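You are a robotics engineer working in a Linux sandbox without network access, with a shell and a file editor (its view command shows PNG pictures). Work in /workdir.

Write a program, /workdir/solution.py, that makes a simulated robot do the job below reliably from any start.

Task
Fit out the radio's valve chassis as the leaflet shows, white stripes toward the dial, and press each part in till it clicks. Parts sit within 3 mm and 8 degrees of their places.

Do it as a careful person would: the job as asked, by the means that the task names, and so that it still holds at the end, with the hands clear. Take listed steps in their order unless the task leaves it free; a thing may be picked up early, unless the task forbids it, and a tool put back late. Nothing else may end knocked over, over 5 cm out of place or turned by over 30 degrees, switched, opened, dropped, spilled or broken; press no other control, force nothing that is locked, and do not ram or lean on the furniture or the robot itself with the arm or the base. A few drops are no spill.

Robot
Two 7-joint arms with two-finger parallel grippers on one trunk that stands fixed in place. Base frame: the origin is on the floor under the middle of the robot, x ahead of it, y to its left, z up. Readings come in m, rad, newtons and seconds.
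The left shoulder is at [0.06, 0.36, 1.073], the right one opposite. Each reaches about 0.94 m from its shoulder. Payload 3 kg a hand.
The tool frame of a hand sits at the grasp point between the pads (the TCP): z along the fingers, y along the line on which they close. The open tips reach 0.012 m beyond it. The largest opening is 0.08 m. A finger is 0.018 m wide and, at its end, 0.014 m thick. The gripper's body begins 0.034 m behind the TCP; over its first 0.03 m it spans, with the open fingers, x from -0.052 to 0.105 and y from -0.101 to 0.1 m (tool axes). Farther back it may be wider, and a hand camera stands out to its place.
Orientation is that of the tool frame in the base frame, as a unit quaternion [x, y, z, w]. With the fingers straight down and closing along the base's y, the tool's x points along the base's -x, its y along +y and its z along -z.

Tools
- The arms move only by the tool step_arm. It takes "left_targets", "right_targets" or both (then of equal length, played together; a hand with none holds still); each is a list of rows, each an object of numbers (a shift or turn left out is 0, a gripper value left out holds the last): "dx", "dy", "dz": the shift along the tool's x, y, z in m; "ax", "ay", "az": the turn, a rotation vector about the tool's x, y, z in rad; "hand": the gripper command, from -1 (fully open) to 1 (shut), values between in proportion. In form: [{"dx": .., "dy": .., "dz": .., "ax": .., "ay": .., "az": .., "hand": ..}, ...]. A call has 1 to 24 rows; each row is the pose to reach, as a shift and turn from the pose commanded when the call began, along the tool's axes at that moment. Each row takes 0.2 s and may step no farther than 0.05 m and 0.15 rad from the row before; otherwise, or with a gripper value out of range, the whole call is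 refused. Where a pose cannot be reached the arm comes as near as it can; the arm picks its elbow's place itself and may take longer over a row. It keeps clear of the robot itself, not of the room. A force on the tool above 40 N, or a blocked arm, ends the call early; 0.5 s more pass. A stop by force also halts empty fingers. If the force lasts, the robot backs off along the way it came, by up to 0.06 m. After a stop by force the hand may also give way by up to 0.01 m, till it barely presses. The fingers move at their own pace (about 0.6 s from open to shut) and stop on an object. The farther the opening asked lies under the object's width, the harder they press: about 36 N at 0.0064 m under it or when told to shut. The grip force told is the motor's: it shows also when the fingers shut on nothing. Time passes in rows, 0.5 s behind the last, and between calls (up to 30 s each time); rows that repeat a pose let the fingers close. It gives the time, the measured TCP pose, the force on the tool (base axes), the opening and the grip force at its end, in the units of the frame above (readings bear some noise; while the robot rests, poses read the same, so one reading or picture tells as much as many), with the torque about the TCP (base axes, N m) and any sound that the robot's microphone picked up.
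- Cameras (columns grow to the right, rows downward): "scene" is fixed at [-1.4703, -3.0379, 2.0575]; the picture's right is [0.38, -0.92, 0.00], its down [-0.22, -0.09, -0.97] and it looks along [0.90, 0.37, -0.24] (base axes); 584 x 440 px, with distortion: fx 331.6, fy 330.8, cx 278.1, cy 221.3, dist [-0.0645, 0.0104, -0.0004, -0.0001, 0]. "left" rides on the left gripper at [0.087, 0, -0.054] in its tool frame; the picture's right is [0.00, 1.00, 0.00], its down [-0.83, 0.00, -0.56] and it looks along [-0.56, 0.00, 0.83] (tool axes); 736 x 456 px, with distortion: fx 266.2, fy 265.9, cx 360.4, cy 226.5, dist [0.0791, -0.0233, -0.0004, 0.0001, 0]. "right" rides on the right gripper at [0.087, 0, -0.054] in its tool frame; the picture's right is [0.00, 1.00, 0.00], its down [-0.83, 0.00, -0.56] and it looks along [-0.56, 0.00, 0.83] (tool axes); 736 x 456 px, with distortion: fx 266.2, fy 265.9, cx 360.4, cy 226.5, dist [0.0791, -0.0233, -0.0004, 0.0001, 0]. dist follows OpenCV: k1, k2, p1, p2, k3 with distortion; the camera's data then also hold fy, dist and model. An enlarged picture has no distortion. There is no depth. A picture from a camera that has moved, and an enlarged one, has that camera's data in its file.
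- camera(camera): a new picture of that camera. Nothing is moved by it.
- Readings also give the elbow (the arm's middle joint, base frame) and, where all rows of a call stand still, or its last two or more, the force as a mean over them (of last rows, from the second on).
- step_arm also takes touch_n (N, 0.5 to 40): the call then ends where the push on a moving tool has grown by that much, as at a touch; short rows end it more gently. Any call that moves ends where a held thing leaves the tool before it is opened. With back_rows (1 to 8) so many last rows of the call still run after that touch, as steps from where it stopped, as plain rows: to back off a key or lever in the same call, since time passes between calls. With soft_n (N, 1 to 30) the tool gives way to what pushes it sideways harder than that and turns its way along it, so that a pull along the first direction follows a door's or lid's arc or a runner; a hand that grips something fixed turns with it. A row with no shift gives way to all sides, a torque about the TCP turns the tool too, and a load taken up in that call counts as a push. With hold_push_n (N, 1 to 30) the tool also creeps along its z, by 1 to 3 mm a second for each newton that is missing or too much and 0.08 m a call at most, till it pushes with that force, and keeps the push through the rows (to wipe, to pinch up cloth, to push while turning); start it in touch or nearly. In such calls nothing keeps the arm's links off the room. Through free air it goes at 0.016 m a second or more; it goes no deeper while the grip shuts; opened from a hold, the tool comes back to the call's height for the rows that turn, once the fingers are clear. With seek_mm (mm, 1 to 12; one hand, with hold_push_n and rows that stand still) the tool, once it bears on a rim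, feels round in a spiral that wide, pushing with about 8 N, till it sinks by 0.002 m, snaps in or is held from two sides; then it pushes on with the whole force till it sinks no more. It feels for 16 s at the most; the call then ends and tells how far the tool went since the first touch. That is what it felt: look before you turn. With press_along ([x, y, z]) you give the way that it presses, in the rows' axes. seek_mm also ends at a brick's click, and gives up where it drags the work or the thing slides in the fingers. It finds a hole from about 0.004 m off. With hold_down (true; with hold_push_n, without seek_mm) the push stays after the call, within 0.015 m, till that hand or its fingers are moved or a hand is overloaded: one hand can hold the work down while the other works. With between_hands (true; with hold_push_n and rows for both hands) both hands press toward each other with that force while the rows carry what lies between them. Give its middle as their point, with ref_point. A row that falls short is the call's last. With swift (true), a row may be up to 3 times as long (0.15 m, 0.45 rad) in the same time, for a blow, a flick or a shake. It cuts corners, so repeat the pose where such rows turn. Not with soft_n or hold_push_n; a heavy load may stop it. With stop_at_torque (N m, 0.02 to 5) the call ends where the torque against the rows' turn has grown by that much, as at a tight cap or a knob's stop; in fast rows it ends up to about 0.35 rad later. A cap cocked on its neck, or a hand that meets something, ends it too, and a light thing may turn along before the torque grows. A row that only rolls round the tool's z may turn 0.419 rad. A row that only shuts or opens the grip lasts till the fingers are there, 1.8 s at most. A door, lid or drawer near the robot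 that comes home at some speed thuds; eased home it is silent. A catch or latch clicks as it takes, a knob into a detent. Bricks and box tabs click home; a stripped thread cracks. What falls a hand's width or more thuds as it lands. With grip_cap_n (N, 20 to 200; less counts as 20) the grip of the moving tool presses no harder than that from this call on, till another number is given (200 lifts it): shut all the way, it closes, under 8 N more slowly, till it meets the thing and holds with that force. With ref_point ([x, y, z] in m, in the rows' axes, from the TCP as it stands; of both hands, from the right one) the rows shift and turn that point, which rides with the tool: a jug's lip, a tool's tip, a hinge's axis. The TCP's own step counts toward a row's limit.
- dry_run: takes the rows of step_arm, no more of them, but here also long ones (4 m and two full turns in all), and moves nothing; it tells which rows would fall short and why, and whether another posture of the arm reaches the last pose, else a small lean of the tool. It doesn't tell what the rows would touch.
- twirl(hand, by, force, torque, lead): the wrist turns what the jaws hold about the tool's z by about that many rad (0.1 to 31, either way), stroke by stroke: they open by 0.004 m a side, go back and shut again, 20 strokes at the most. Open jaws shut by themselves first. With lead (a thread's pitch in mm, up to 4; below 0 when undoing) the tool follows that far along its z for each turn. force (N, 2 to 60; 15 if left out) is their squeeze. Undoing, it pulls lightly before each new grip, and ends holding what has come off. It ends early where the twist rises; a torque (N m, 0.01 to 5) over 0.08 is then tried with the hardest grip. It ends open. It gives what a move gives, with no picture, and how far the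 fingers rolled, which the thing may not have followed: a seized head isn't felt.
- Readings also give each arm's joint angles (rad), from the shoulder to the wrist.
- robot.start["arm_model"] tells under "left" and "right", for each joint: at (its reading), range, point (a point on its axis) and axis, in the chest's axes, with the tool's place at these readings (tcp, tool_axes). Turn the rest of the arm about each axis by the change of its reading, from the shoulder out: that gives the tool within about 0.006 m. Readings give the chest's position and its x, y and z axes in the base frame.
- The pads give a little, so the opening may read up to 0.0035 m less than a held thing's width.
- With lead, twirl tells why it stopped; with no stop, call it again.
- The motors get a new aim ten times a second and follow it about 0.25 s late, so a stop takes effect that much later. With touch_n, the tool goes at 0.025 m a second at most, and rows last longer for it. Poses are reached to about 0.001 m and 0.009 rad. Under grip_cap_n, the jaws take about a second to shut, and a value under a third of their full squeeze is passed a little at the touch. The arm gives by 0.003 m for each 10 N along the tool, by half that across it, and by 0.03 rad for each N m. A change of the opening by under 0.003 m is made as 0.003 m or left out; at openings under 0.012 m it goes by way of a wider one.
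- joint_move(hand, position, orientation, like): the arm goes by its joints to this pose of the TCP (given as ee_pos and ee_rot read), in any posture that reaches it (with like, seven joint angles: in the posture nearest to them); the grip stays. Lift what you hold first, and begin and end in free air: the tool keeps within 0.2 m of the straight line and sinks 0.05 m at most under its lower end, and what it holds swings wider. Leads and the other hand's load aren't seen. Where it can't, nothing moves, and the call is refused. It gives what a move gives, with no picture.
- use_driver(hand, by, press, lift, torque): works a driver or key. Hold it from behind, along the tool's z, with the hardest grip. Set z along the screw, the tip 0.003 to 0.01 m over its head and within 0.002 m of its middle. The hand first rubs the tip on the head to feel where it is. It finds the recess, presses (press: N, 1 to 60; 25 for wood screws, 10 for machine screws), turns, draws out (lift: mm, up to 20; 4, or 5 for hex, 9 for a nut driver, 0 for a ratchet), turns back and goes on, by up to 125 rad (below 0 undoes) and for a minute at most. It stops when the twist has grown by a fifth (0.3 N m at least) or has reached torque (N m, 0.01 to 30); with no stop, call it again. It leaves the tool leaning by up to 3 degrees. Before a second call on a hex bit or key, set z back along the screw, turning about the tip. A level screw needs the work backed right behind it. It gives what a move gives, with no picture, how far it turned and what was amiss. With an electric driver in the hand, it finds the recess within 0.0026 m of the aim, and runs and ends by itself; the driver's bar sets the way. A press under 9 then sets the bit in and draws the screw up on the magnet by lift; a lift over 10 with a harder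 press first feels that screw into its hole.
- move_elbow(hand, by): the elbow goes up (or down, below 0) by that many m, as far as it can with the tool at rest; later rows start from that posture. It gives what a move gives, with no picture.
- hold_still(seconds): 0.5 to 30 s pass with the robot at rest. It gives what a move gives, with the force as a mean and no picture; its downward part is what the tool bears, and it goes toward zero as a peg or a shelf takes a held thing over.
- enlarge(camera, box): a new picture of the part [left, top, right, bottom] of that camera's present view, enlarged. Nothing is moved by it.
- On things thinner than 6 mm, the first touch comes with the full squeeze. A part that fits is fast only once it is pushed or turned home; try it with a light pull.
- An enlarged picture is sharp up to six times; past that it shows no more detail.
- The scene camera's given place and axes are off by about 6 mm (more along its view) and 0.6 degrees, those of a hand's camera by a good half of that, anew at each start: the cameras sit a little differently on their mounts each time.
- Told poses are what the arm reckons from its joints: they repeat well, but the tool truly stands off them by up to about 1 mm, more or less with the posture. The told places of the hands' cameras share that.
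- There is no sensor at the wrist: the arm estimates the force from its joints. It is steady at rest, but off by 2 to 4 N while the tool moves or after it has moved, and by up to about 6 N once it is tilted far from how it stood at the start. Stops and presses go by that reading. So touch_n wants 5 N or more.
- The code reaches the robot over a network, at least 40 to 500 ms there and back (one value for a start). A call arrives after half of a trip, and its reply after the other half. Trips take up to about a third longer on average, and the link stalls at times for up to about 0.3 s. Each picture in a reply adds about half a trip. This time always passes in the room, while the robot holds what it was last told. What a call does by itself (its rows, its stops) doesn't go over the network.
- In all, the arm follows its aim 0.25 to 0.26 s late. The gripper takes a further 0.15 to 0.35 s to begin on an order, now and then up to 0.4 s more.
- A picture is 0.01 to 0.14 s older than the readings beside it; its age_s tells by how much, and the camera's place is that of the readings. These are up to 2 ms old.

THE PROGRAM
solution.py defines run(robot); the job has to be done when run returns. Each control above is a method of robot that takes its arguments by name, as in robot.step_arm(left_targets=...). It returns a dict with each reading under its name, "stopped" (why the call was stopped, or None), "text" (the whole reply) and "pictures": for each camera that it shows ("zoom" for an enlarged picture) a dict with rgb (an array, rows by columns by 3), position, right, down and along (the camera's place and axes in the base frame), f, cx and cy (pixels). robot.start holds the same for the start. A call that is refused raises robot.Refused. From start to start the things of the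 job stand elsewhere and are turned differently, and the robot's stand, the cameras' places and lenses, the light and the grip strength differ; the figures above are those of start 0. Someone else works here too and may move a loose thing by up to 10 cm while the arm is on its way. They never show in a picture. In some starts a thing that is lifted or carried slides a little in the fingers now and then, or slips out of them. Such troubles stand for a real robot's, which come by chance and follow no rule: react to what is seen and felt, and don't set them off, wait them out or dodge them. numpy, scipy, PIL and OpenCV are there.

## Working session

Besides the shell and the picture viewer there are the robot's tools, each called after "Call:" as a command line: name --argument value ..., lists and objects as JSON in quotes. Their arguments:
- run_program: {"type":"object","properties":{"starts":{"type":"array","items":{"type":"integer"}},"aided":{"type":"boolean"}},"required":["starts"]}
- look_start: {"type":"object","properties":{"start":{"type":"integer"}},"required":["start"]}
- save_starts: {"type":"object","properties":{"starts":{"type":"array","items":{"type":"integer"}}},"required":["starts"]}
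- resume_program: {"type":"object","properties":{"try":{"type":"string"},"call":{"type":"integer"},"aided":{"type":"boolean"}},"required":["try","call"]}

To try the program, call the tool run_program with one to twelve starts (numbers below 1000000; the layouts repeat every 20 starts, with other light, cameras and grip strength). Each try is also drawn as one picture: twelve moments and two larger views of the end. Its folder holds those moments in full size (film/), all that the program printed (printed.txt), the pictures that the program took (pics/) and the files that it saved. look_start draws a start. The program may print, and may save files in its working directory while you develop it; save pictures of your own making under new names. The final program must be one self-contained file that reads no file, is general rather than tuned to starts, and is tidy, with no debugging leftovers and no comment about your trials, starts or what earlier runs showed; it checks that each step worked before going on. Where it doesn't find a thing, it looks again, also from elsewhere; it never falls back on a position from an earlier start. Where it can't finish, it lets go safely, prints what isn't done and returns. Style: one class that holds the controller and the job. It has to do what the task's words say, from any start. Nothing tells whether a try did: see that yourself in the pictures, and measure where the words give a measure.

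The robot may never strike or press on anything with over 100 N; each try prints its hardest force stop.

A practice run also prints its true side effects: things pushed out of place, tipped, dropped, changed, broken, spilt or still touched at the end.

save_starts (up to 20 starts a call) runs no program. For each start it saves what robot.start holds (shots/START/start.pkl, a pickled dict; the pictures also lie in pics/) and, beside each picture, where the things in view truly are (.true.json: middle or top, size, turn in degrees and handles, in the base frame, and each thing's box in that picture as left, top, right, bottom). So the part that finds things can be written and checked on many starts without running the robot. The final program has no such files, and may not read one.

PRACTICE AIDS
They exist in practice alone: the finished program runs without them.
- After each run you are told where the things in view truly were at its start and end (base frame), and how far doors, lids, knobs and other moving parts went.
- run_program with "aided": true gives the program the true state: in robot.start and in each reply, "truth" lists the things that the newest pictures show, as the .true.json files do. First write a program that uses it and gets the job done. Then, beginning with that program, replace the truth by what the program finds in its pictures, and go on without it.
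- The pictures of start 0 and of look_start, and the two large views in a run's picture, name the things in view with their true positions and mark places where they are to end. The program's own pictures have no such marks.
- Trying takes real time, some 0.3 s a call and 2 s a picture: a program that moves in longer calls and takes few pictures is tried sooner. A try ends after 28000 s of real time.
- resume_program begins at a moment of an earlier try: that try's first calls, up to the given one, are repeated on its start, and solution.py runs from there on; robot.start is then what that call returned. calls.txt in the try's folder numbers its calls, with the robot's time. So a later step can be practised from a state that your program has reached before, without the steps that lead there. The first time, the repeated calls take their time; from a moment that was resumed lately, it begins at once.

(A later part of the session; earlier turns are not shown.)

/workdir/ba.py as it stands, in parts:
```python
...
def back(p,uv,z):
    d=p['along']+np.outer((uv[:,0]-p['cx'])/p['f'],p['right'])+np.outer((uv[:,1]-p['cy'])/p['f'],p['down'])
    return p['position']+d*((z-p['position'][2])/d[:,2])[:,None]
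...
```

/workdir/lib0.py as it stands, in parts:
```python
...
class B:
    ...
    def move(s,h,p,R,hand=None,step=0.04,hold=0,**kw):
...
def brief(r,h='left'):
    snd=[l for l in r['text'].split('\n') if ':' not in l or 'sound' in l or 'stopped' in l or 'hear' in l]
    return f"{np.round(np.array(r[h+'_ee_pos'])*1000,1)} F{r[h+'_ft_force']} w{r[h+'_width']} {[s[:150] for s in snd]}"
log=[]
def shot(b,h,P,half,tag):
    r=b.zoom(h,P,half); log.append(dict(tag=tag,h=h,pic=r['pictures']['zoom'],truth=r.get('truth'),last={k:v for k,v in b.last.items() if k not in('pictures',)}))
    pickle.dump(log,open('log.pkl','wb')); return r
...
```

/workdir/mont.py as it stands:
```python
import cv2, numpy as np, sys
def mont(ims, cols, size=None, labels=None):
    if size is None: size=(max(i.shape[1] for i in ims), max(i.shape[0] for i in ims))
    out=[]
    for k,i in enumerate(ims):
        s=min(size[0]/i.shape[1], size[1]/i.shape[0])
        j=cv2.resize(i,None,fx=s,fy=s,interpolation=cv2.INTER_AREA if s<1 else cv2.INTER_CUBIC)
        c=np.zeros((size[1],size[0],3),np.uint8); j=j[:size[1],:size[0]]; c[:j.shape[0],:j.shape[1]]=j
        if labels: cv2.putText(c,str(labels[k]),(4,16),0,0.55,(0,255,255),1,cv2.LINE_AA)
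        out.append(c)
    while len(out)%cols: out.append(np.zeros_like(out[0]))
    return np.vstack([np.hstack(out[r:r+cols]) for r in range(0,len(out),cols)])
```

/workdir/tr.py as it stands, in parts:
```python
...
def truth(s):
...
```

View /workdir/v/a.png

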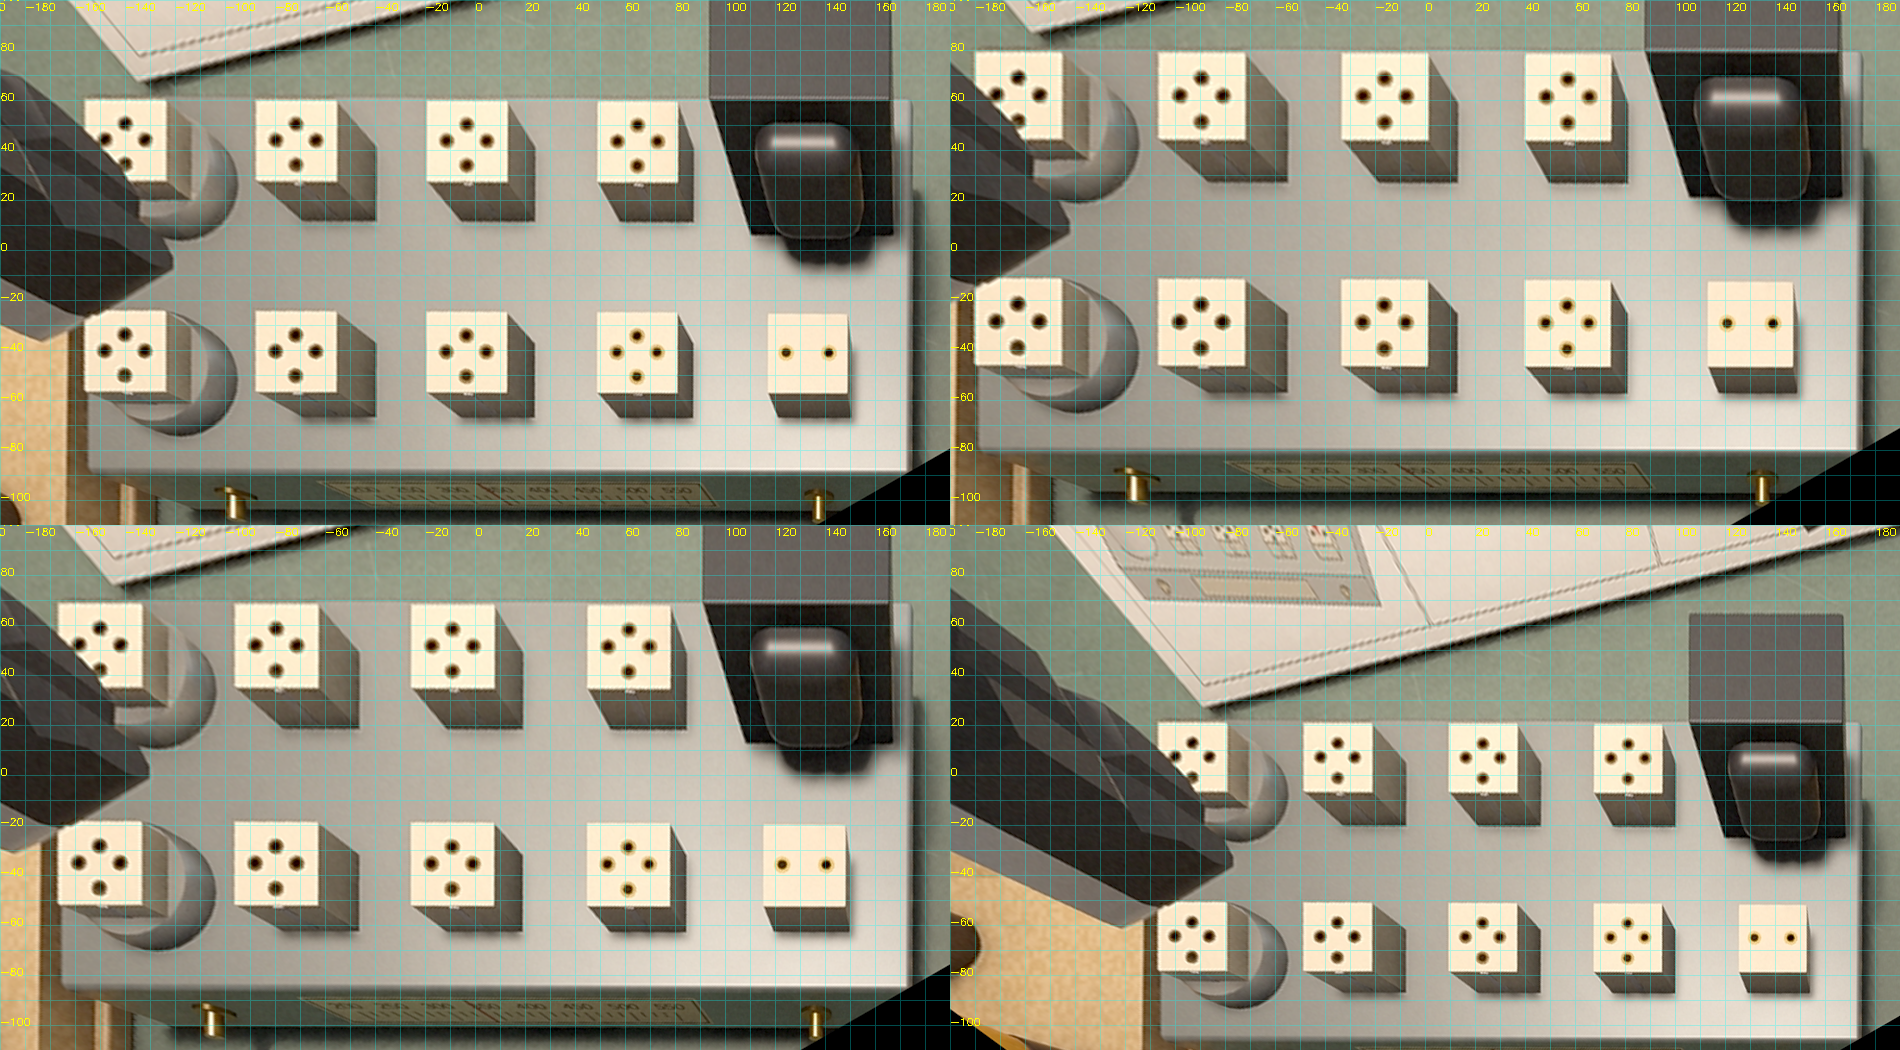

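```bash
cd /workdir
cat > plan0.py <<'E'
import numpy as np
from scipy.spatial.transform import Rotation as Rot
from tr import truth
MM=1e-3
BASE=[(16,0),(16,24)]
PROF={'gold':[(18,0),(18,60),(13,74),(4,82)],'red':[(17,0),(17,52),(12,66),(4,72)],'grey':[(19.5,0),(19.5,52),(14.5,70),(14,80),(4,88)],
'tall':[(22,0),(22,62),(15,88),(15,98),(4,108)],'round':[(23,0),(23,60),(20,72),(12,81),(4,84)],'green':[(16,0),(16,66)],'orange':[(16,0),(16,66)],'blue':[(17.5,0),(17.5,84)],
'can0':[(27,0),(27,92)],'can1':[(27,0),(27,92)],'fuse':[(17,0),(17,32)]}
H={'gold':[51,56,60],'red':[45,49,52],'grey':[49,75],'tall':[60,92],'round':[60],'green':[48,55],'orange':[48,55],'blue':[60,72],'can0':[70,80],'can1':[70,80],'fuse':[20,24]}
SOCK={'green':(-1,0),'orange':(1,0),'can0':(1,0),'can1':(-1,0),'tall':(1,1),'round':(1,2),'blue':(1,3),'gold':(-1,1),'red':(-1,2),'grey':(-1,3),'fuse':(-1,4)}
DOWN=Rot.from_quat([0,1,0,0])
def ori(yaw,pitch): return (Rot.from_euler('z',yaw,degrees=True)*Rot.from_euler('y',-pitch,degrees=True)*DOWN).as_matrix()
def rz(a): return Rot.from_euler('z',a,degrees=True).as_matrix()
def cloud(n):
    if n=='fuse': return box([-8,-17,0],[8,17,32])
    p=np.array(PROF[n]);z=np.unique(np.r_[np.arange(0,p[-1,1],6),p[:,1]]);r=np.interp(z,p[:,1],p[:,0]);a=np.arange(20)*np.pi/10
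    return np.stack([np.outer(r,np.cos(a)),np.outer(r,np.sin(a)),np.outer(z,a*0+1)],-1).reshape(-1,3)*MM
def box(lo,hi,st=8):
    g=np.stack(np.meshgrid(*[np.linspace(a,b,int((b-a)/st)+2) for a,b in zip(lo,hi)]),-1).reshape(-1,3)
    return g[((g==lo)|(g==hi))[:,:2].any(1)|(g[:,2]==hi[2])]*MM
def hand(w):
    w=w/2
    B=[([-20,-102,-60],[20,102,-34]),([-27,-102,-120],[27,102,-60]),([-53,-19,-88],[-27,19,-44]),([74,-19,-88],[112,19,-47]),([27,-8,-102],[80,8,-68]),([-46,-46,-230],[46,90,-100]),
       ([-10,w,-9],[10,w+15,12]),([-10,-w-15,-9],[10,-w,12]),([-11,w+6,-20],[11,w+22,-9]),([-11,-w-22,-20],[11,-w-6,-9]),([-12,w+8,-36],[12,w+27,-20]),([-12,-w-27,-36],[12,-w-8,-20])]
    B=np.array(B)*MM;return B.mean(1),(B[:,1]-B[:,0])/2
def clear(P,p,R,hb):
    q=(P-p)@R;q=q[np.abs(q-[0.03,0,-0.06]).max(1)<0.13]
    if not len(q): return 0.05
    d=np.abs(q[:,None]-hb[0])-hb[1]
    return (np.linalg.norm(np.maximum(d,0),axis=2)+np.minimum(d.max(2),0)).min()
def reach(h,p,R):
    S=np.array([.06,.36 if h=='left' else -.36,1.073]);t=R[:,2];v=p-.207*t-S;al=v@t
    return .719-np.hypot(al,np.linalg.norm(v-al*t)-.088)
def world(s):
    T=truth(s);W={}
    for n in PROF:
        k=[k for k in T if (n in k)][0];t=T[k]
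        W[n]=(np.r_[t['centre'][:2],.752 if 'can' in n else .772],t['yaw']+90)
    t=T['valve chassis'];y=t['yaw']+90;C=(np.r_[t['centre'][:2],.804]+rz(y)@[.006,0,0],y)
    return W,C
def seat(C,n):
    r,c=SOCK[n];return C[0]+rz(C[1])@[r*.042,(2-c)*.068,-.018 if 'can' in n else 0],C[1]
def obst(W,C,skip):
    o=[cloud(n)@rz(y).T+p for n,(p,y) in W.items() if n!=skip]
    ch=[box([10,-166,-18],[74,-106,37]),box([-80,-178,-30],[80,178,-18],14)]+[box([r*42-16,(2-c)*68-16,-18],[r*42+16,(2-c)*68+16,0]) for r in(-1,1) for c in range(5)]
    return np.vstack(o+[np.vstack(ch)@rz(C[1]).T+C[0]])
def best(n,h,src,dst,O):
    out=[]
    w=2*max(r for r,z in PROF[n])+10;hb=hand(w);own=cloud(n)
    Os=[O[np.linalg.norm(O[:,:2]-x[0][:2],axis=1)<.17] for x in(src,dst)]
    for hh in H[n]:
      for tilt in range(0,56,5):
        c0=clear(own[own[:,2]>hh*MM+.012],np.array([0,0,hh*MM]),ori(0,tilt),(hb[0][:6],hb[1][:6]))
        if c0<.003: continue
        for phi in ([0] if n=='fuse' else range(-50,51,10)):
            ps=[(x[0]+[0,0,hh*MM],ori(x[1]+phi,tilt)) for x in (src,dst)]
            re=min(reach(h,*p) for p in ps)
            if re<0.0: continue
            c=min(c0+.003,*[clear(o,*p,hb) for o,p in zip(Os,ps)])
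            out.append((min(c,.012)*1000+min(re,.03)*300-abs(tilt-30)*.03-abs(phi)*.02,round(c*1000),round(re*1000),hh,tilt,phi))
    return max(out)[1:] if out else None
if __name__=='__main__':
    import sys
    order=sys.argv[1].split(',')
    for s in [1,2,3,10,11,12,15,16,17,18]:
        W,C=world(s);o=f'{s:2d}';hole=W['orange']
        for n in order:
            dst=seat(C,n);O=obst(W,C,n);src=W[n]
            if n=='green': 
                mid=(hole[0],0.);o+=f" g1{best(n,'right',src,mid,O)}";src=mid
            if 'can' in n:
                mid=(np.array([.63,0,.74]),0.);o+=f" c1{best(n,'right',src,mid,O)}";src=mid
            o+=f" {n}{best(n,'right' if n=='fuse' else 'left',src,dst,O)}"
            if n=='blue': o+=f" R{best(n,'right',src,dst,O)}"
            W[n]=dst
        print(o.replace(', ',','))
E
time python3 plan0.py orange,green,can0,can1,blue,round,tall,fuse,grey,red,gold
```

```text
 1 orange(18,78,55,30,0) g1(15,215,55,30,0) green(15,66,55,30,0) c1(12,36,80,25,-50) can0(16,82,80,15,0) c1(15,98,80,30,0) can1(16,199,80,30,0) blue(20,31,72,40,-20) R(14,30,72,40,10) round(9,37,60,10,-40) tall(13,78,92,30,40) fuse(12,76,24,15,0) grey(13,114,75,30,30) red(11,133,49,15,-30) gold(12,118,60,5,-50)
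 2 orange(18,78,55,30,0) g1(15,228,55,30,0) green(15,66,55,30,0) c1(12,49,80,25,-50) can0(16,57,80,15,0) c1(15,110,80,30,0) can1(16,178,80,30,0) blue(20,33,72,40,-20) R(14,28,72,40,10) round(6,32,60,15,-40) tall(13,61,92,30,40) fuse(12,75,24,15,0) grey(13,107,75,30,30) red(11,116,49,15,-30) gold(12,97,60,5,-50)
 3 orange(18,93,55,30,0) g1(15,244,55,30,0) green(15,85,55,30,0) c1(15,48,80,5,-40) can0(16,56,80,15,0) c1(15,139,80,30,0) can1(16,177,80,30,0) blue(20,36,72,35,-10) R(13,34,72,45,0) round(6,32,60,15,-40) tall(13,60,92,30,40) fuse(12,83,24,15,0) grey(13,107,75,30,30) red(11,116,49,15,-30) gold(12,96,60,5,-50)
10 orange(18,94,55,30,0) g1(15,231,55,30,0) green(15,79,55,30,0) c1(14,34,80,5,-40) can0(16,66,80,15,0) c1(15,126,80,30,0) can1(16,186,80,30,0) blue(20,30,72,35,-10) R(13,29,72,40,10) round(9,23,60,10,-40) tall(13,65,92,30,40) fuse(12,76,24,15,0) grey(13,105,75,30,30) red(11,120,49,15,-30) gold(12,103,60,5,-50)
11 orange(18,80,55,30,0) g1(16,231,55,30,0) green(16,68,55,30,0) c1(12,52,80,25,-50) can0(16,90,80,15,0) c1(15,109,80,30,0) can1(16,199,80,30,0) blue(20,34,72,40,-20) R(13,28,72,45,0) round(10,36,60,10,-40) tall(13,76,92,30,40) fuse(12,71,24,15,0) grey(13,100,75,30,30) red(11,131,49,15,-30) gold(12,121,60,5,-50)
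12 orange(18,76,55,30,0) g1(15,223,55,30,0) green(15,63,55,30,0) c1(12,43,80,25,-50) can0(16,89,80,15,0) c1(15,107,80,30,0) can1(16,199,80,30,0) blue(20,30,72,40,-20) R(14,21,72,45,0) round(9,32,60,10,-40) tall(13,70,92,30,40) fuse(12,63,24,15,0) grey(13,90,75,30,30) red(11,125,49,15,-30) gold(12,117,60,5,-50)
15 orange(18,75,55,30,0) g1(15,219,55,30,0) green(15,61,55,30,0) c1(11,44,80,30,-50) can0(16,109,80,15,0) c1(15,107,80,30,0) can1(16,199,80,30,0) blue(20,32,72,45,-20) R(20,31,72,35,0) round(13,41,60,5,-40) tall(13,97,92,30,40) fuse(12,90,24,15,0) grey(13,123,75,30,30) red(11,152,49,15,-30) gold(12,141,60,5,-50)
16 orange(18,79,55,30,0) g1(15,209,55,30,0) green(15,64,55,30,0) c1(12,16,80,10,-50) can0(16,74,80,15,0) c1(15,107,80,30,0) can1(16,194,80,30,0) blue(18,30,72,50,-10) R(20,35,72,35,0) round(9,30,60,10,-40) tall(13,71,92,30,40) fuse(12,97,24,15,0) grey(13,110,75,30,30) red(11,127,49,15,-30) gold(12,110,60,5,-50)
17 orange(18,84,55,30,0) g1(15,215,55,30,0) green(15,70,55,30,0) c1(12,23,80,10,-50) can0(16,72,80,15,0) c1(15,110,80,30,0) can1(16,193,80,30,0) blue(20,32,72,45,-10) R(20,36,72,30,0) round(13,28,60,5,-40) tall(13,86,92,30,40) fuse(12,110,24,15,0) grey(13,145,75,30,30) red(11,142,49,15,-30) gold(12,117,60,5,-50)
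18 orange(18,81,55,30,0) g1(15,234,55,30,0) green(15,91,55,30,0) c1(14,38,80,5,-40) can0(16,44,80,15,0) c1(15,131,80,30,0) can1(16,165,80,30,0) blue(20,34,72,30,-10) R(13,30,72,40,10) round(6,23,60,15,-40) tall(13,53,92,30,40) fuse(12,78,24,15,0) grey(13,106,75,30,30) red(11,108,49,15,-30) gold(12,86,60,5,-50)
real	1m18.184s
user	1m4.008s
sys	0m4.938s
```

```bash
cd /workdir
cat lib0.py > solution.py; cat >> solution.py <<'E'
def run(robot):
    b=B(robot)
    r=b.move('right',[0.5,-0.35,1.1],ori())
    g=np.array([0.688,0.370,0.828]); R=ori(0,35)
    b.move('left',g+[0,0,0.15],R,hand=-0.25)
    b.move('left',g+[0,0,0.05],R)
    r=b.move('left',g,R,step=0.015,touch_n=8); print(brief(r))
    r=b.move('left',g,R,hand=1,hold=5); print(brief(r))
    r=b.move('left',g+[0,0,0.14],R,step=0.015); print(brief(r))
    r=shot(b,'left',g+[0,0,0.14-0.055],70,'held'); print(T(r,'gold'))
    b.move('left',g+[-0.06,0,0.14],ori(0,0))
    shot(b,'left',[0.688,0.37,0.772],50,'pocket')
    S=np.array([0.745,0.200,0.804+0.072])
    R=ori(26,35)
    b.move('left',S+[0,0,0.08],R)
    b.move('left',S+[0,0,0.004],R,step=0.015,hold=2)
    r=shot(b,'left',[0.745,0.2,0.81],70,'above'); print(T(r,'gold'),brief(b.last))
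    for dx,dy,dw in [(0,0,0),(0,1,0),(0,2,0),(0,3,0),(0,-1,0),(0,-2,0),(0,-3,0),(1,0,0),(2,0,0),(3,0,0),(-1,0,0),(-2,0,0),(-3,0,0),(0,0,4),(0,0,8),(0,0,-4),(0,0,-8)]:
        p=S+[dx/1000,dy/1000,0];R=ori(26+dw,35)
        b.move('left',p+[0,0,0.004],R,hold=2)
        r=b.move('left',p-[0,0,0.012],R,step=0.002,touch_n=5); print(dx,dy,dw,brief(r)[:50],r['stopped'] is not None)
        b.move('left',p+[0,0,0.004],R,step=0.005)
    R=ori(26,35)
    b.move('left',S+[0,0,0.004],R,hold=2)
    r=shot(b,'left',[0.745,0.2,0.81],70,'above'); print(T(r,'gold'),brief(b.last))
    for d in np.arange(0,0.03,0.002):
        r=b.move('left',S-[0,0,d],R,hold=1); print(round(d,3),brief(r))
        if r['stopped'] or r['left_ft_force'][2]>30: break
    r=shot(b,'left',[0.745,0.2,0.81],70,'in'); print(T(r,'gold'),T(r,'chassis'))
E
cat > show.sh <<'E'
d=$(ls -d runs/*|tail -1); echo $d; rm -f v/b.png; python3 -c "
import cv2,pickle
from mont import mont
L=pickle.load(open('$d/log.pkl','rb'))
ims=[l['pic']['rgb'][::-1,::-1,::-1].copy() for l in L]
cv2.imwrite('v/b.png',mont(ims[:12],3,(560,350),[str(i)+l['tag'] for i,l in enumerate(L)]))
"; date
E
```

```text
(no output)
```

Call:
run_program --starts '[1]' --aided true

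```text
start 1: the program ran to its end; ended at 100 s after 81 calls; force stops 0; side effects: radio gold is still touched; picture: runs/008_start1/film.png
truly, at the start (base frame, m): valve chassis middle [0.781, 0.133, 0.79], turned -90.0 degrees; gold radio valve middle [0.688, 0.37, 0.805], turned -116.0 degrees; red radio valve middle [0.689, 0.502, 0.8], turned -71.0 degrees; grey radio valve middle [0.688, 0.436, 0.808], turned -81.0 degrees; tall clear radio valve middle [0.762, 0.501, 0.818], turned -61.0 degrees; round clear radio valve middle [0.761, 0.435, 0.806], turned -106.0 degrees; green coil middle [0.696, -0.274, 0.797], turned -63.0 degrees; orange coil middle [0.691, -0.142, 0.797], turned -108.0 degrees; blue capacitor middle [0.764, -0.14, 0.806], turned -73.0 degrees; white fuse plug middle [0.693, -0.208, 0.78], turned -88.0 degrees; screening can middle [0.839, -0.163, 0.798], turned -88.0 degrees; screening can middle [0.842, -0.243, 0.798], turned -88.0 degrees; coil board middle [0.766, -0.206, 0.756], turned -88.0 degrees; valve board middle [0.761, 0.435, 0.756], turned -91.0 degrees
truly, at the end (base frame, m): valve chassis middle [0.781, 0.133, 0.79], turned -90.0 degrees; gold radio valve middle [0.745, 0.201, 0.837], turned -90.0 degrees; red radio valve middle [0.689, 0.502, 0.8], turned -71.0 degrees; grey radio valve middle [0.688, 0.436, 0.808], turned -81.0 degrees; tall clear radio valve middle [0.762, 0.501, 0.818], turned -61.0 degrees; round clear radio valve middle [0.761, 0.435, 0.806], turned -106.0 degrees; green coil middle [0.696, -0.274, 0.797], turned -63.0 degrees; orange coil middle [0.691, -0.142, 0.797], turned -108.0 degrees; blue capacitor middle [0.764, -0.14, 0.806], turned -73.0 degrees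; white fuse plug middle [0.693, -0.208, 0.78], turned -88.0 degrees; screening can middle [0.839, -0.163, 0.798], turned -88.0 degrees; screening can middle [0.842, -0.243, 0.798], turned -88.0 degrees; valve board middle [0.761, 0.435, 0.756], turned -91.0 degrees; radio leaflet middle [1.063, 0.158, 0.873], turned -75.0 degrees; coil board middle [0.766, -0.206, 0.756], turned -88.0 degrees
6, 0.036, 0.098], 'yaw': -90.0, 'tilt': 0, 'foot_top_z': [0.808, 0.906]} [745.  200.1 880.3] F[-0.5, 0.3, 0.8] w0.0348 []
0 0 0 [745.3 200.7 864.2] F[-0.7, 1.1, 0.8] w0.0348 [] False
0 1 0 [744.9 201.1 864. ] F[0.0, -2.8, 1.8] w0.0348 [] False
0 2 0 [744.9 201.7 874. ] F[-0.2, -2.4, 3.3] w0.0348 ["s True
0 3 0 [745.  203.7 876.4] F[-0.4, -0.2, 1.1] w0.0348 ["s True
0 -1 0 [745.1 199.9 869.8] F[0.1, 1.9, 0.7] w0.0348 ["sto True
0 -2 0 [745.2 196.8 876.5] F[1.1, 0.8, -0.2] w0.0348 ["st True
0 -3 0 [744.9 196.7 876.4] F[0.1, 1.1, 1.8] w0.0348 ["sto True
1 0 0 [745.2 200.3 863.8] F[0.2, 0.2, 1.6] w0.0348 [] False
2 0 0 [745.8 200.7 873. ] F[0.3, -0.1, 2.4] w0.0348 ["st True
3 0 0 [748.7 199.4 876.6] F[0.7, 0.5, 0.0] w0.0348 ["sto True
-1 0 0 [744.5 200.3 874.1] F[1.5, -0.6, 0.6] w0.0348 ["st True
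-2 0 0 [742.6 199.7 876.4] F[-0.6, -0.2, 1.5] w0.0348 ["s True
-3 0 0 [741.7 200.  876.3] F[-0.1, -0.8, 1.5] w0.0348 ["s True
0 0 4 [745.4 200.6 873.3] F[0.7, 1.0, 0.9] w0.0348 ["sto True
0 0 8 [744.5 199.  876.4] F[0.2, 0.7, 1.3] w0.0348 ["sto True
0 0 -4 [745.2 200.4 873.2] F[0.4, 0.9, 0.4] w0.0348 ["sto True
0 0 -8 [745.2 200.2 874.7] F[0.4, -1.2, 2.5] w0.0348 ["st True
{'name': 'gold radio valve', 'centre': [0.745, 0.201, 0.857], 'size': [0.036, 0.036, 0.098], 'yaw': -90.0, 'tilt': 0, 'foot_top_z': [0.808, 0.906]} [744.4 200.4 880.1] F[0.9, -0.3, 1.0] w0.0348 []
0.0 [744.4 200.  876.2] F[-0.1, 0.8, 1.5] w0.0348 []
0.002 [744.4 200.3 874.2] F[0.2, -0.1, 1.8] w0.0348 []
0.004 [744.4 200.  872.2] F[0.7, 0.4, 2.1] w0.0348 []
0.006 [744.6 200.2 870.1] F[0.0, 1.2, 1.2] w0.0348 []
0.008 [744.5 200.1 868. ] F[1.5, 0.6, 1.4] w0.0348 []
0.01 [744.8 200.  866.4] F[1.9, 0.2, 1.5] w0.0348 []
0.012 [744.8 200.  864.2] F[0.3, 0.1, 1.9] w0.0348 []
0.014 [744.5 200.1 862.2] F[1.6, -0.3, 0.5] w0.0348 []
0.016 [744.6 200.  861.8] F[1.0, 0.0, 3.2] w0.0348 []
0.018 [744.7 199.9 861.8] F[0.7, 0.5, 6.9] w0.0348 []
0.02 [744.8 199.9 861.7] F[-0.2, 1.2, 10.8] w0.0348 []
0.022 [744.9 199.9 861.7] F[-1.3, 1.8, 14.2] w0.0348 []
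0.024 [744.9 199.8 861.6] F[-2.0, 2.5, 18.2] w0.0348 []
0.026 [744.9 199.8 861.5] F[-3.0, 3.0, 21.7] w0.0348 []
0.028 [745.1 200.2 860.3] F[-1.9, 2.9, 21.9] w0.0348 ['heard: snap']
{'name': 'gold radio valve', 'centre': [0.745, 0.201, 0.837], 'size': [0.036, 0.036, 0.098], 'yaw': -90.0, 'tilt': 0, 'foot_top_z': [0.788, 0.886]} {'name': 'valve chassis', 'centre': [0.781, 0.133, 0.79], 'size': [0.356, 0.176, 0.101], 'yaw': -90.0, 'tilt': 0, 'foot_top_z': [0.74, 0.841]}
```

```bash
cd /workdir; sh show.sh; head -12 $(ls -d runs/*|tail -1)/printed.txt | cut -c1-200
```

```text
runs/008_start1
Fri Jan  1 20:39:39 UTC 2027
[687.6 370.6 828.3] F[1.4, -1.2, 0.6] w0.0499 []
[687.6 370.7 828.3] F[1.3, -1.1, 0.3] w0.0348 []
[687.4 370.5 968. ] F[1.6, -0.1, 1.5] w0.0348 []
{'name': 'gold radio valve', 'centre': [0.687, 0.371, 0.945], 'size': [0.036, 0.036, 0.098], 'yaw': -116.0, 'tilt': 0, 'foot_top_z': [0.896, 0.994]}
{'name': 'gold radio valve', 'centre': [0.745, 0.2, 0.857], 'size': [0.036, 0.036, 0.098], 'yaw': -90.0, 'tilt': 0, 'foot_top_z': [0.808, 0.906]} [745.  200.1 880.3] F[-0.5, 0.3, 0.8] w0.0348 []
0 0 0 [745.3 200.7 864.2] F[-0.7, 1.1, 0.8] w0.0348 [] False
0 1 0 [744.9 201.1 864. ] F[0.0, -2.8, 1.8] w0.0348 [] False
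0 2 0 [744.9 201.7 874. ] F[-0.2, -2.4, 3.3] w0.0348 ["s True
0 3 0 [745.  203.7 876.4] F[-0.4, -0.2, 1.1] w0.0348 ["s True
0 -1 0 [745.1 199.9 869.8] F[0.1, 1.9, 0.7] w0.0348 ["sto True
0 -2 0 [745.2 196.8 876.5] F[1.1, 0.8, -0.2] w0.0348 ["st True
0 -3 0 [744.9 196.7 876.4] F[0.1, 1.1, 1.8] w0.0348 ["sto True
```

View /workdir/v/b.png

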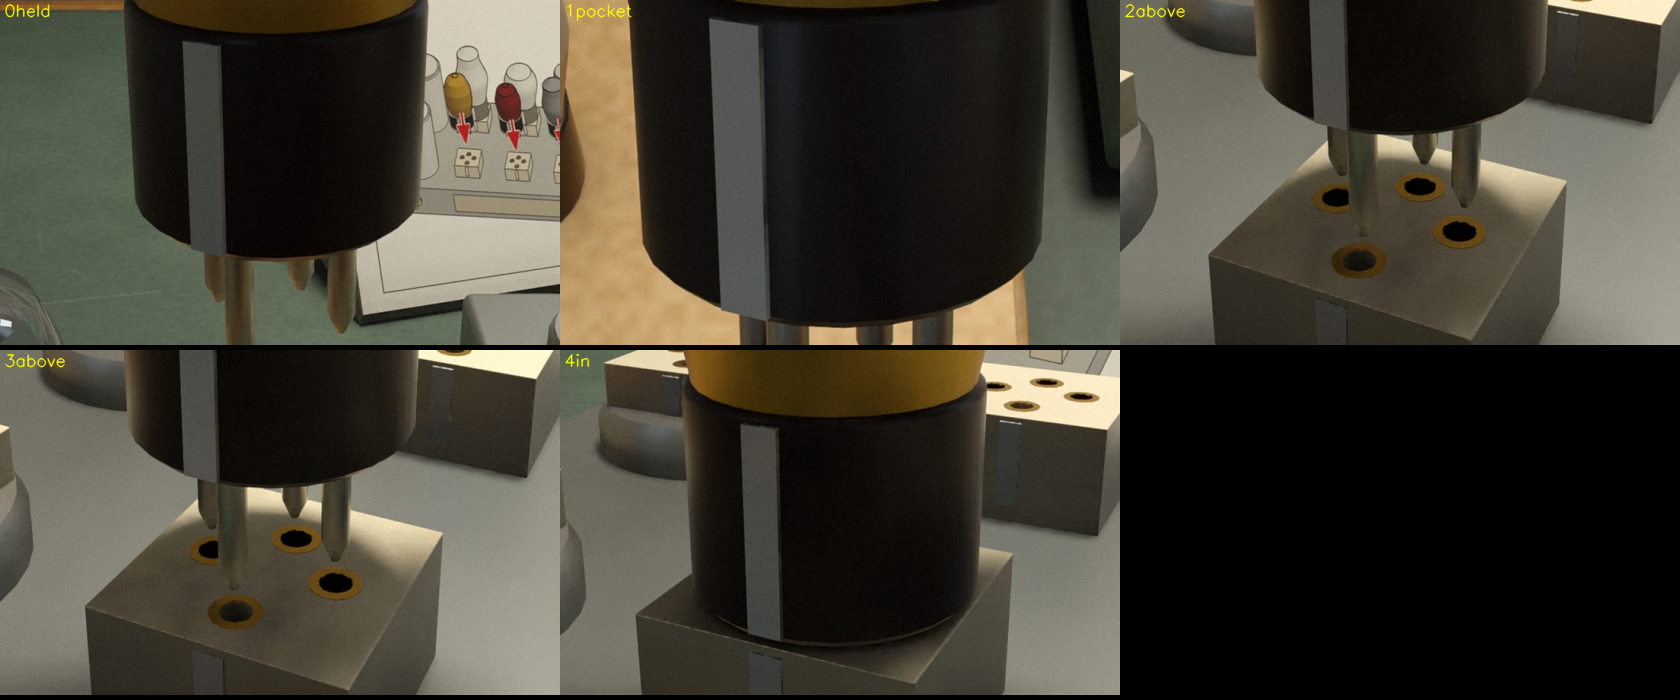

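```bash
cd /workdir
cat > aided1.py <<'E'
import numpy as np, cv2, pickle
from scipy.spatial.transform import Rotation as Rot
MM=1e-3
UP=np.array([0,0,1.])
PROF={'gold':[(18,0),(18,60),(13,74),(4,82)],'red':[(17,0),(17,52),(12,66),(4,72)],'grey':[(19.5,0),(19.5,52),(14.5,70),(14,80),(4,88)],
'tall':[(22,0),(22,62),(15,88),(15,98),(4,108)],'round':[(23,0),(23,60),(20,72),(12,81),(4,84)],'green':[(16,0),(16,66)],'orange':[(16,0),(16,66)],'blue':[(17.5,0),(17.5,84)],
'can0':[(27,0),(27,92)],'can1':[(27,0),(27,92)],'fuse':[(17,0),(17,32)]}
H={'gold':[51,56],'red':[45,49],'grey':[49,75],'tall':[60,92],'round':[60],'green':[48,53],'orange':[48,53],'blue':[60,70],'can0':[70,78],'can1':[70,78],'fuse':[20,23]}
SOCK={'green':(-1,0),'orange':(1,0),'can0':(1,0),'can1':(-1,0),'tall':(1,1),'round':(1,2),'blue':(1,3),'gold':(-1,1),'red':(-1,2),'grey':(-1,3),'fuse':(-1,4)}
DOWN=Rot.from_quat([0,1,0,0])
def ori(yaw,pitch): return (Rot.from_euler('z',yaw,degrees=True)*Rot.from_euler('y',-pitch,degrees=True)*DOWN).as_matrix()
def rz(a): return Rot.from_euler('z',a,degrees=True).as_matrix()
def cloud(n):
    if n=='fuse': return box([-8,-17,0],[8,17,32])
    p=np.array(PROF[n]);z=np.unique(np.r_[np.arange(0,p[-1,1],8),p[:,1]]);r=np.interp(z,p[:,1],p[:,0]);a=np.arange(16)*np.pi/8
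    return np.stack([np.outer(r,np.cos(a)),np.outer(r,np.sin(a)),np.outer(z,a*0+1)],-1).reshape(-1,3)*MM
def box(lo,hi,st=10):
    g=np.stack(np.meshgrid(*[np.linspace(a,b,int((b-a)/st)+2) for a,b in zip(lo,hi)]),-1).reshape(-1,3)
    return g[((g==lo)|(g==hi))[:,:2].any(1)|(g[:,2]==hi[2])]*MM
def handbox(w):
    w=w/2
    B=[([-20,-102,-60],[20,102,-34]),([-27,-102,-120],[27,102,-60]),([-53,-19,-88],[-27,19,-44]),([74,-19,-88],[112,19,-47]),([27,-8,-102],[80,8,-68]),([-46,-46,-230],[46,90,-100]),
       ([-10,w,-9],[10,w+15,12]),([-10,-w-15,-9],[10,-w,12]),([-11,w+6,-20],[11,w+22,-9]),([-11,-w-22,-20],[11,-w-6,-9]),([-12,w+8,-36],[12,w+27,-20]),([-12,-w-27,-36],[12,-w-8,-20])]
    B=np.array(B)*MM;return B.mean(1),(B[:,1]-B[:,0])/2
def clear(P,p,R,hb):
    q=(P-p)@R;q=q[(np.abs(q-[0.03,0,-0.06])<[.1,.12,.09]).all(1)]
    if not len(q): return 0.05
    d=np.abs(q[:,None]-hb[0])-hb[1]
    return (np.linalg.norm(np.maximum(d,0),axis=2)+np.minimum(d.max(2),0)).min()
def reach(h,p,R):
    S=np.array([.06,.36 if h=='left' else -.36,1.073]);t=R[:,2];v=p-.207*t-S;al=v@t
    return .719-np.hypot(al,np.linalg.norm(v-al*t)-.088)
def seat(C,n):
    r,c=SOCK[n];return C[0]+rz(C[1])@[r*.042,(2-c)*.068,-.018 if 'can' in n else 0],C[1]
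def obst(W,C,skip):
    o=[cloud(n)@rz(y).T+p for n,(p,y) in W.items() if n!=skip]
    ch=[box([10,-166,-18],[74,-106,37]),box([-80,-178,-30],[80,178,-18],14)]+[box([r*42-16,(2-c)*68-16,-18],[r*42+16,(2-c)*68+16,0]) for r in(-1,1) for c in range(5)]
    return np.vstack(o+[np.vstack(ch)@rz(C[1]).T+C[0]])
def best(n,h,src,dst,O):
    out=[]
    w=2*max(r for r,z in PROF[n])+12;hb=handbox(w);own=cloud(n)
    Os=[O[np.linalg.norm(O[:,:2]-x[0][:2],axis=1)<.17] for x in(src,dst)]
    for hh in H[n]:
      for tilt in range(5,51,5):
        c0=clear(own[own[:,2]>hh*MM+.008],np.array([0,0,hh*MM]),ori(0,tilt),(hb[0][:6],hb[1][:6]))
        if c0<.003: continue
        for phi in ([0] if n=='fuse' else range(-50,51,10)):
            ps=[(x[0]+[0,0,hh*MM],ori(x[1]+phi,tilt)) for x in (src,dst)]
            re=min(reach(h,*p) for p in ps)
            if re<0.0: continue
            c=min(c0+.003,*[clear(o,*p,hb) for o,p in zip(Os,ps)],*[p[0][2]+(p[1]@[.112,0,-.047])[2]-.745 for p in ps])
            out.append((min(c,.010)*1000+min(re,.03)*300-abs(tilt-30)*.05-abs(phi)*.02,round(c*1000),round(re*1000),hh,tilt,phi))
    return max(out)[1:] if out else None
class J:
    def __init__(s,robot):
        s.r=robot;s.now=robot.start;s.W={};s.log=[];s.seen={};s.eat(robot.start)
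    def eat(s,r):
        cans=[]
        for t in r.get('truth',[]):
            nm=t['name'];y=(t['yaw']+90+180)%360-180;c=np.array(t['centre'])
            if 'chassis' in nm: k='chassis';s.C=(np.r_[c[:2],.804]+rz(y)@[.006,0,0],y)
            elif 'can' in nm:
                known=[k for k in('can0','can1') if k in s.W]
                k=f'can{len(cans)}' if len(known)<2 else min(known,key=lambda k:np.linalg.norm(s.W[k][0]+[0,0,.046]-c))
                cans.append(k);s.W[k]=(c-[0,0,.046],y)
            elif 'board' in nm or 'leaflet' in nm: k=nm
            else:
                k=[k for k in PROF if k in nm][0];s.W[k]=(np.r_[c[:2],t['foot_top_z'][0]+.016],y)
            if k in s.seen and k!=getattr(s,'held',None) and np.linalg.norm(s.seen[k]-c)>.004: print('   MOVED',k,s.seen[k],c,t['yaw'],t['tilt'],'t',r.get('time',s.now['time']))
            s.seen[k]=c
            if t['tilt']>2 and k==getattr(s,'held',None): print('   tilt',k,t['tilt'])
    def pose(s,h): return np.array(s.now[h+'_ee_pos']),Rot.from_quat(s.now[h+'_ee_rot']).as_matrix()
    def call(s,f,**kw):
        r=getattr(s.r,f)(**kw);s.now=r
        for l in r['text'].split('\n'):
            if 'heard' in l or 'leant' in l or ('stopped' in l and 'as much as was asked' not in l) or (':' not in l): print('   >',l[:200],'t',r['time'])
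        s.eat(r);return r
    def move(s,h,p,R,grip=None,step=.035,rest=0,**kw):
        while True:
            p0,R0=s.pose(h);d=(p-p0)@R0;w=Rot.from_matrix(R0.T@R).as_rotvec()
            n=max(1,int(np.ceil(max(np.linalg.norm(d)/step,np.linalg.norm(w)/.12))));m=min(n,24-rest)
            rows=[dict(zip(['dx','dy','dz','ax','ay','az'],map(float,np.r_[d,w]*i/n))) for i in list(range(1,m+1))+[m]*rest]
            if grip is not None:
                for r in rows: r['hand']=float(grip)
            r=s.call('step_arm',**{h+'_targets':rows},**kw)
            if m==n or r['stopped']: return r
    def fine(s,h,p,R):
        for i in range(3):
            s.move(h,p,R,step=.015,rest=1);p1,R1=s.pose(h)
            if np.linalg.norm(p1-p)<.0005 and Rot.from_matrix(R1.T@R).magnitude()<.005: break
    def shot(s,h,P,half,tag):
        p,R=s.pose(h);d=(np.array(P)-p)@R-[.087,0,-.054];z=d@[-.5627,0,.8266];u=360+266*d[1]/z;v=226+266*(d@[-.8266,0,-.5627])/z
        hv=half*456/736;u=np.clip(u,half,736-half);v=np.clip(v,hv,456-hv)
        r=s.r.enlarge(camera=h,box=[int(u-half),int(v-hv),int(u+half),int(v+hv)]);s.eat(r)
        s.log.append(dict(tag=tag,h=h,pic=r['pictures']['zoom'],truth=r.get('truth'),tool=s.pose(h),width=s.now[h+'_width']))
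    def park(s,h):
        p,R=s.pose(h);s.move(h,np.r_[p[:2],max(p[2],1.02)],R)
        s.move(h,np.array([.5,.4 if h=='left' else -.4,1.05]),ori(0,0))
    def carry(s,n,h,dstf,press):
        for k in range(3):
            src=s.W[n];dst=dstf()
            c,re,hh,tilt,phi=best(n,h,src,dst,obst(s.W,s.C,n))
            w=2*max(r for r,z in PROF[n])+12;op=1-w/40
            g=src[0]+UP*hh*MM;R=ori(src[1]+phi,tilt)
            s.move(h,np.r_[g[:2],max(g[2]+.08,.96)],R,grip=op)
            s.shot(h,src[0]+UP*.03,150,'hover '+n)
            if np.linalg.norm(s.W[n][0]-src[0])>.002: continue
            s.move(h,g+UP*.05,R);r=s.move(h,g,R,step=.01,touch_n=7)
            s.shot(h,src[0]+UP*.02,130,'pre '+n)
            if np.linalg.norm(s.W[n][0]-src[0])>.003: s.move(h,g+UP*.12,R);continue
            break
        print(n,h,'plan',c,re,hh,tilt,phi,'stop',r['stopped'] is not None,np.round(s.now[h+'_joint angles'],1),'elbow',s.now[h+'_elbow'])
        s.held=n
        r=s.move(h,g,R,grip=1,rest=4);print('   grip',r[h+'_width'],r[h+'_finger_force'])
        top=.93+.016+hh*MM
        s.move(h,g+UP*.025,R,step=.008);s.move(h,np.r_[g[:2],top],R,step=.025)
        s.shot(h,s.pose(h)[0]-UP*(hh-10)*MM,140,'held '+n)
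        def rel():
            p,R=s.pose(h);return (s.W[n][0]+UP*hh*MM-p)@rz(s.W[n][1]),s.W[n][1]-np.degrees(np.arctan2(-R[0,1],R[1,1]))+phi
        print('   rel',np.round(rel()[0]*1000,1),round(rel()[1],1))
        dst=dstf();R=ori(dst[1]+phi,tilt);g=dst[0]+UP*hh*MM
        s.move(h,np.r_[g[:2],top],R,step=.03)
        s.shot(h,dst[0],150,'over '+n)
        e,a=rel();print('   rel',np.round(e*1000,1),round(a,1),s.now[h+'_width'])
        if s.now[h+'_width']<.01: print('LOST',n);s.log[-1]['tag']='lost';s.r.camera(camera=h);raise StopIteration
        dst=dstf();R=ori(dst[1]+phi-(a if abs(a)>1.5 else 0),tilt);g=dst[0]+UP*hh*MM-(rz(dst[1])@e if np.linalg.norm(e)>.0015 else 0)
        above=.09 if 'can' in n and press else .021
        s.move(h,g+UP*(above+.02),R,step=.025);s.fine(h,g+UP*above,R)
        s.shot(h,dst[0]+UP*(above-.01),130,'above '+n)
        if 'can' in n and press:
            s.move(h,g+UP*.025,R,step=.005,touch_n=6);s.fine(h,g+UP*.022,R);s.shot(h,dst[0]+UP*.02,150,'above2 '+n)
        for dx,dy in [(0,0),(1,0),(-1,0),(0,1),(0,-1),(1,1),(-1,-1),(1,-1),(-1,1)]:
            q=g+np.array([dx,dy,0])*.0015
            if dx or dy: s.fine(h,q+UP*.02,R)
            r=s.move(h,q-UP*.004,R,step=.002,touch_n=6);dz=(s.pose(h)[0]-g)[2];print('   in',dx,dy,round(dz*1000,1),r[h+'_ft_force'])
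            if dz<(.0145 if 'can' not in n else .008): break
        if press or dz>.002:
            for f in (14,22,28,34) if press else (10,):
                p=s.pose(h)[0]
                r=s.move(h,p-UP*.03,R,step=.002,touch_n=f);print('   press',f,round((s.pose(h)[0]-g)[2]*1000,1),r[h+'_ft_force'])
                if 'heard' in r['text']: break
        s.shot(h,dst[0]+UP*.02,130,'in '+n)
        p=s.pose(h)[0];s.move(h,p,R,grip=op,rest=3);s.move(h,p+UP*.03,R,step=.01);s.move(h,np.r_[p[:2],.97],R)
        s.shot(h,dst[0]+UP*.02,150,'done '+n);s.held=None
        print('   end',np.round((s.W[n][0]-dst[0])*1000,1),s.W[n][1]-dst[1],np.round(s.now[h+'_joint angles'],1),'t',s.now['time'])
    def job(s):
        s.park('left');s.park('right')
        for h,views in (('right',[([.62,-.2,1.05],0,0),([.66,.0,1.0],30,0),([.62,.06,.92],10,20)]),('left',[([.62,.42,1.05],0,0),([.66,.25,1.0],-30,0),([.62,.15,.92],0,20),([.66,.13,1.08],0,35)])):
            for i,(p,y,t) in enumerate(views):
                s.move(h,np.array(p),ori(y,t),rest=1)
                if i==3: s.shot(h,[1.0,.13,.88],140,'leaflet')
                else: s.shot(h,s.C[0] if i else [.75,p[1],.79],200 if i else 300,'survey')
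            if h=='right': s.park(h)
        S=lambda n:(lambda:seat(s.C,n))
        hole=(s.W['orange'][0].copy(),0.);s.carry('orange','left',S('orange'),True);s.park('left')
        def pocket(): 
            p,y=s.W['fuse'];return p+rz(y)@[0,.066,0],y
        s.carry('green','right',pocket,False)
        s.carry('can0','right',lambda:(np.array([.62,.0,.74]),0.),False);s.park('right')
        s.carry('green','left',S('green'),True)
        s.carry('can0','left',S('can0'),True);s.park('left')
        s.carry('can1','right',lambda:(np.array([.62,.0,.74]),0.),False);s.park('right')
        for n in ('can1','blue','round','tall'): s.carry(n,'left',S(n),True)
        s.park('left');s.carry('fuse','right',S('fuse'),True);s.park('right')
        for n in ('grey','red','gold'): s.carry(n,'left',S(n),True)
        s.move('left',np.array([.62,.13,1.0]),ori(0,15));s.shot('left',s.C[0],200,'final');s.park('left')
def run(robot):
    j=J(robot)
    try: j.job()
    except StopIteration: pass
    finally: pickle.dump(j.log,open('log.pkl','wb'))
E
cp aided1.py solution.py; df -h . | tail -1
```

```text
/dev/vda        252G  1.6G   80G   2% /
```

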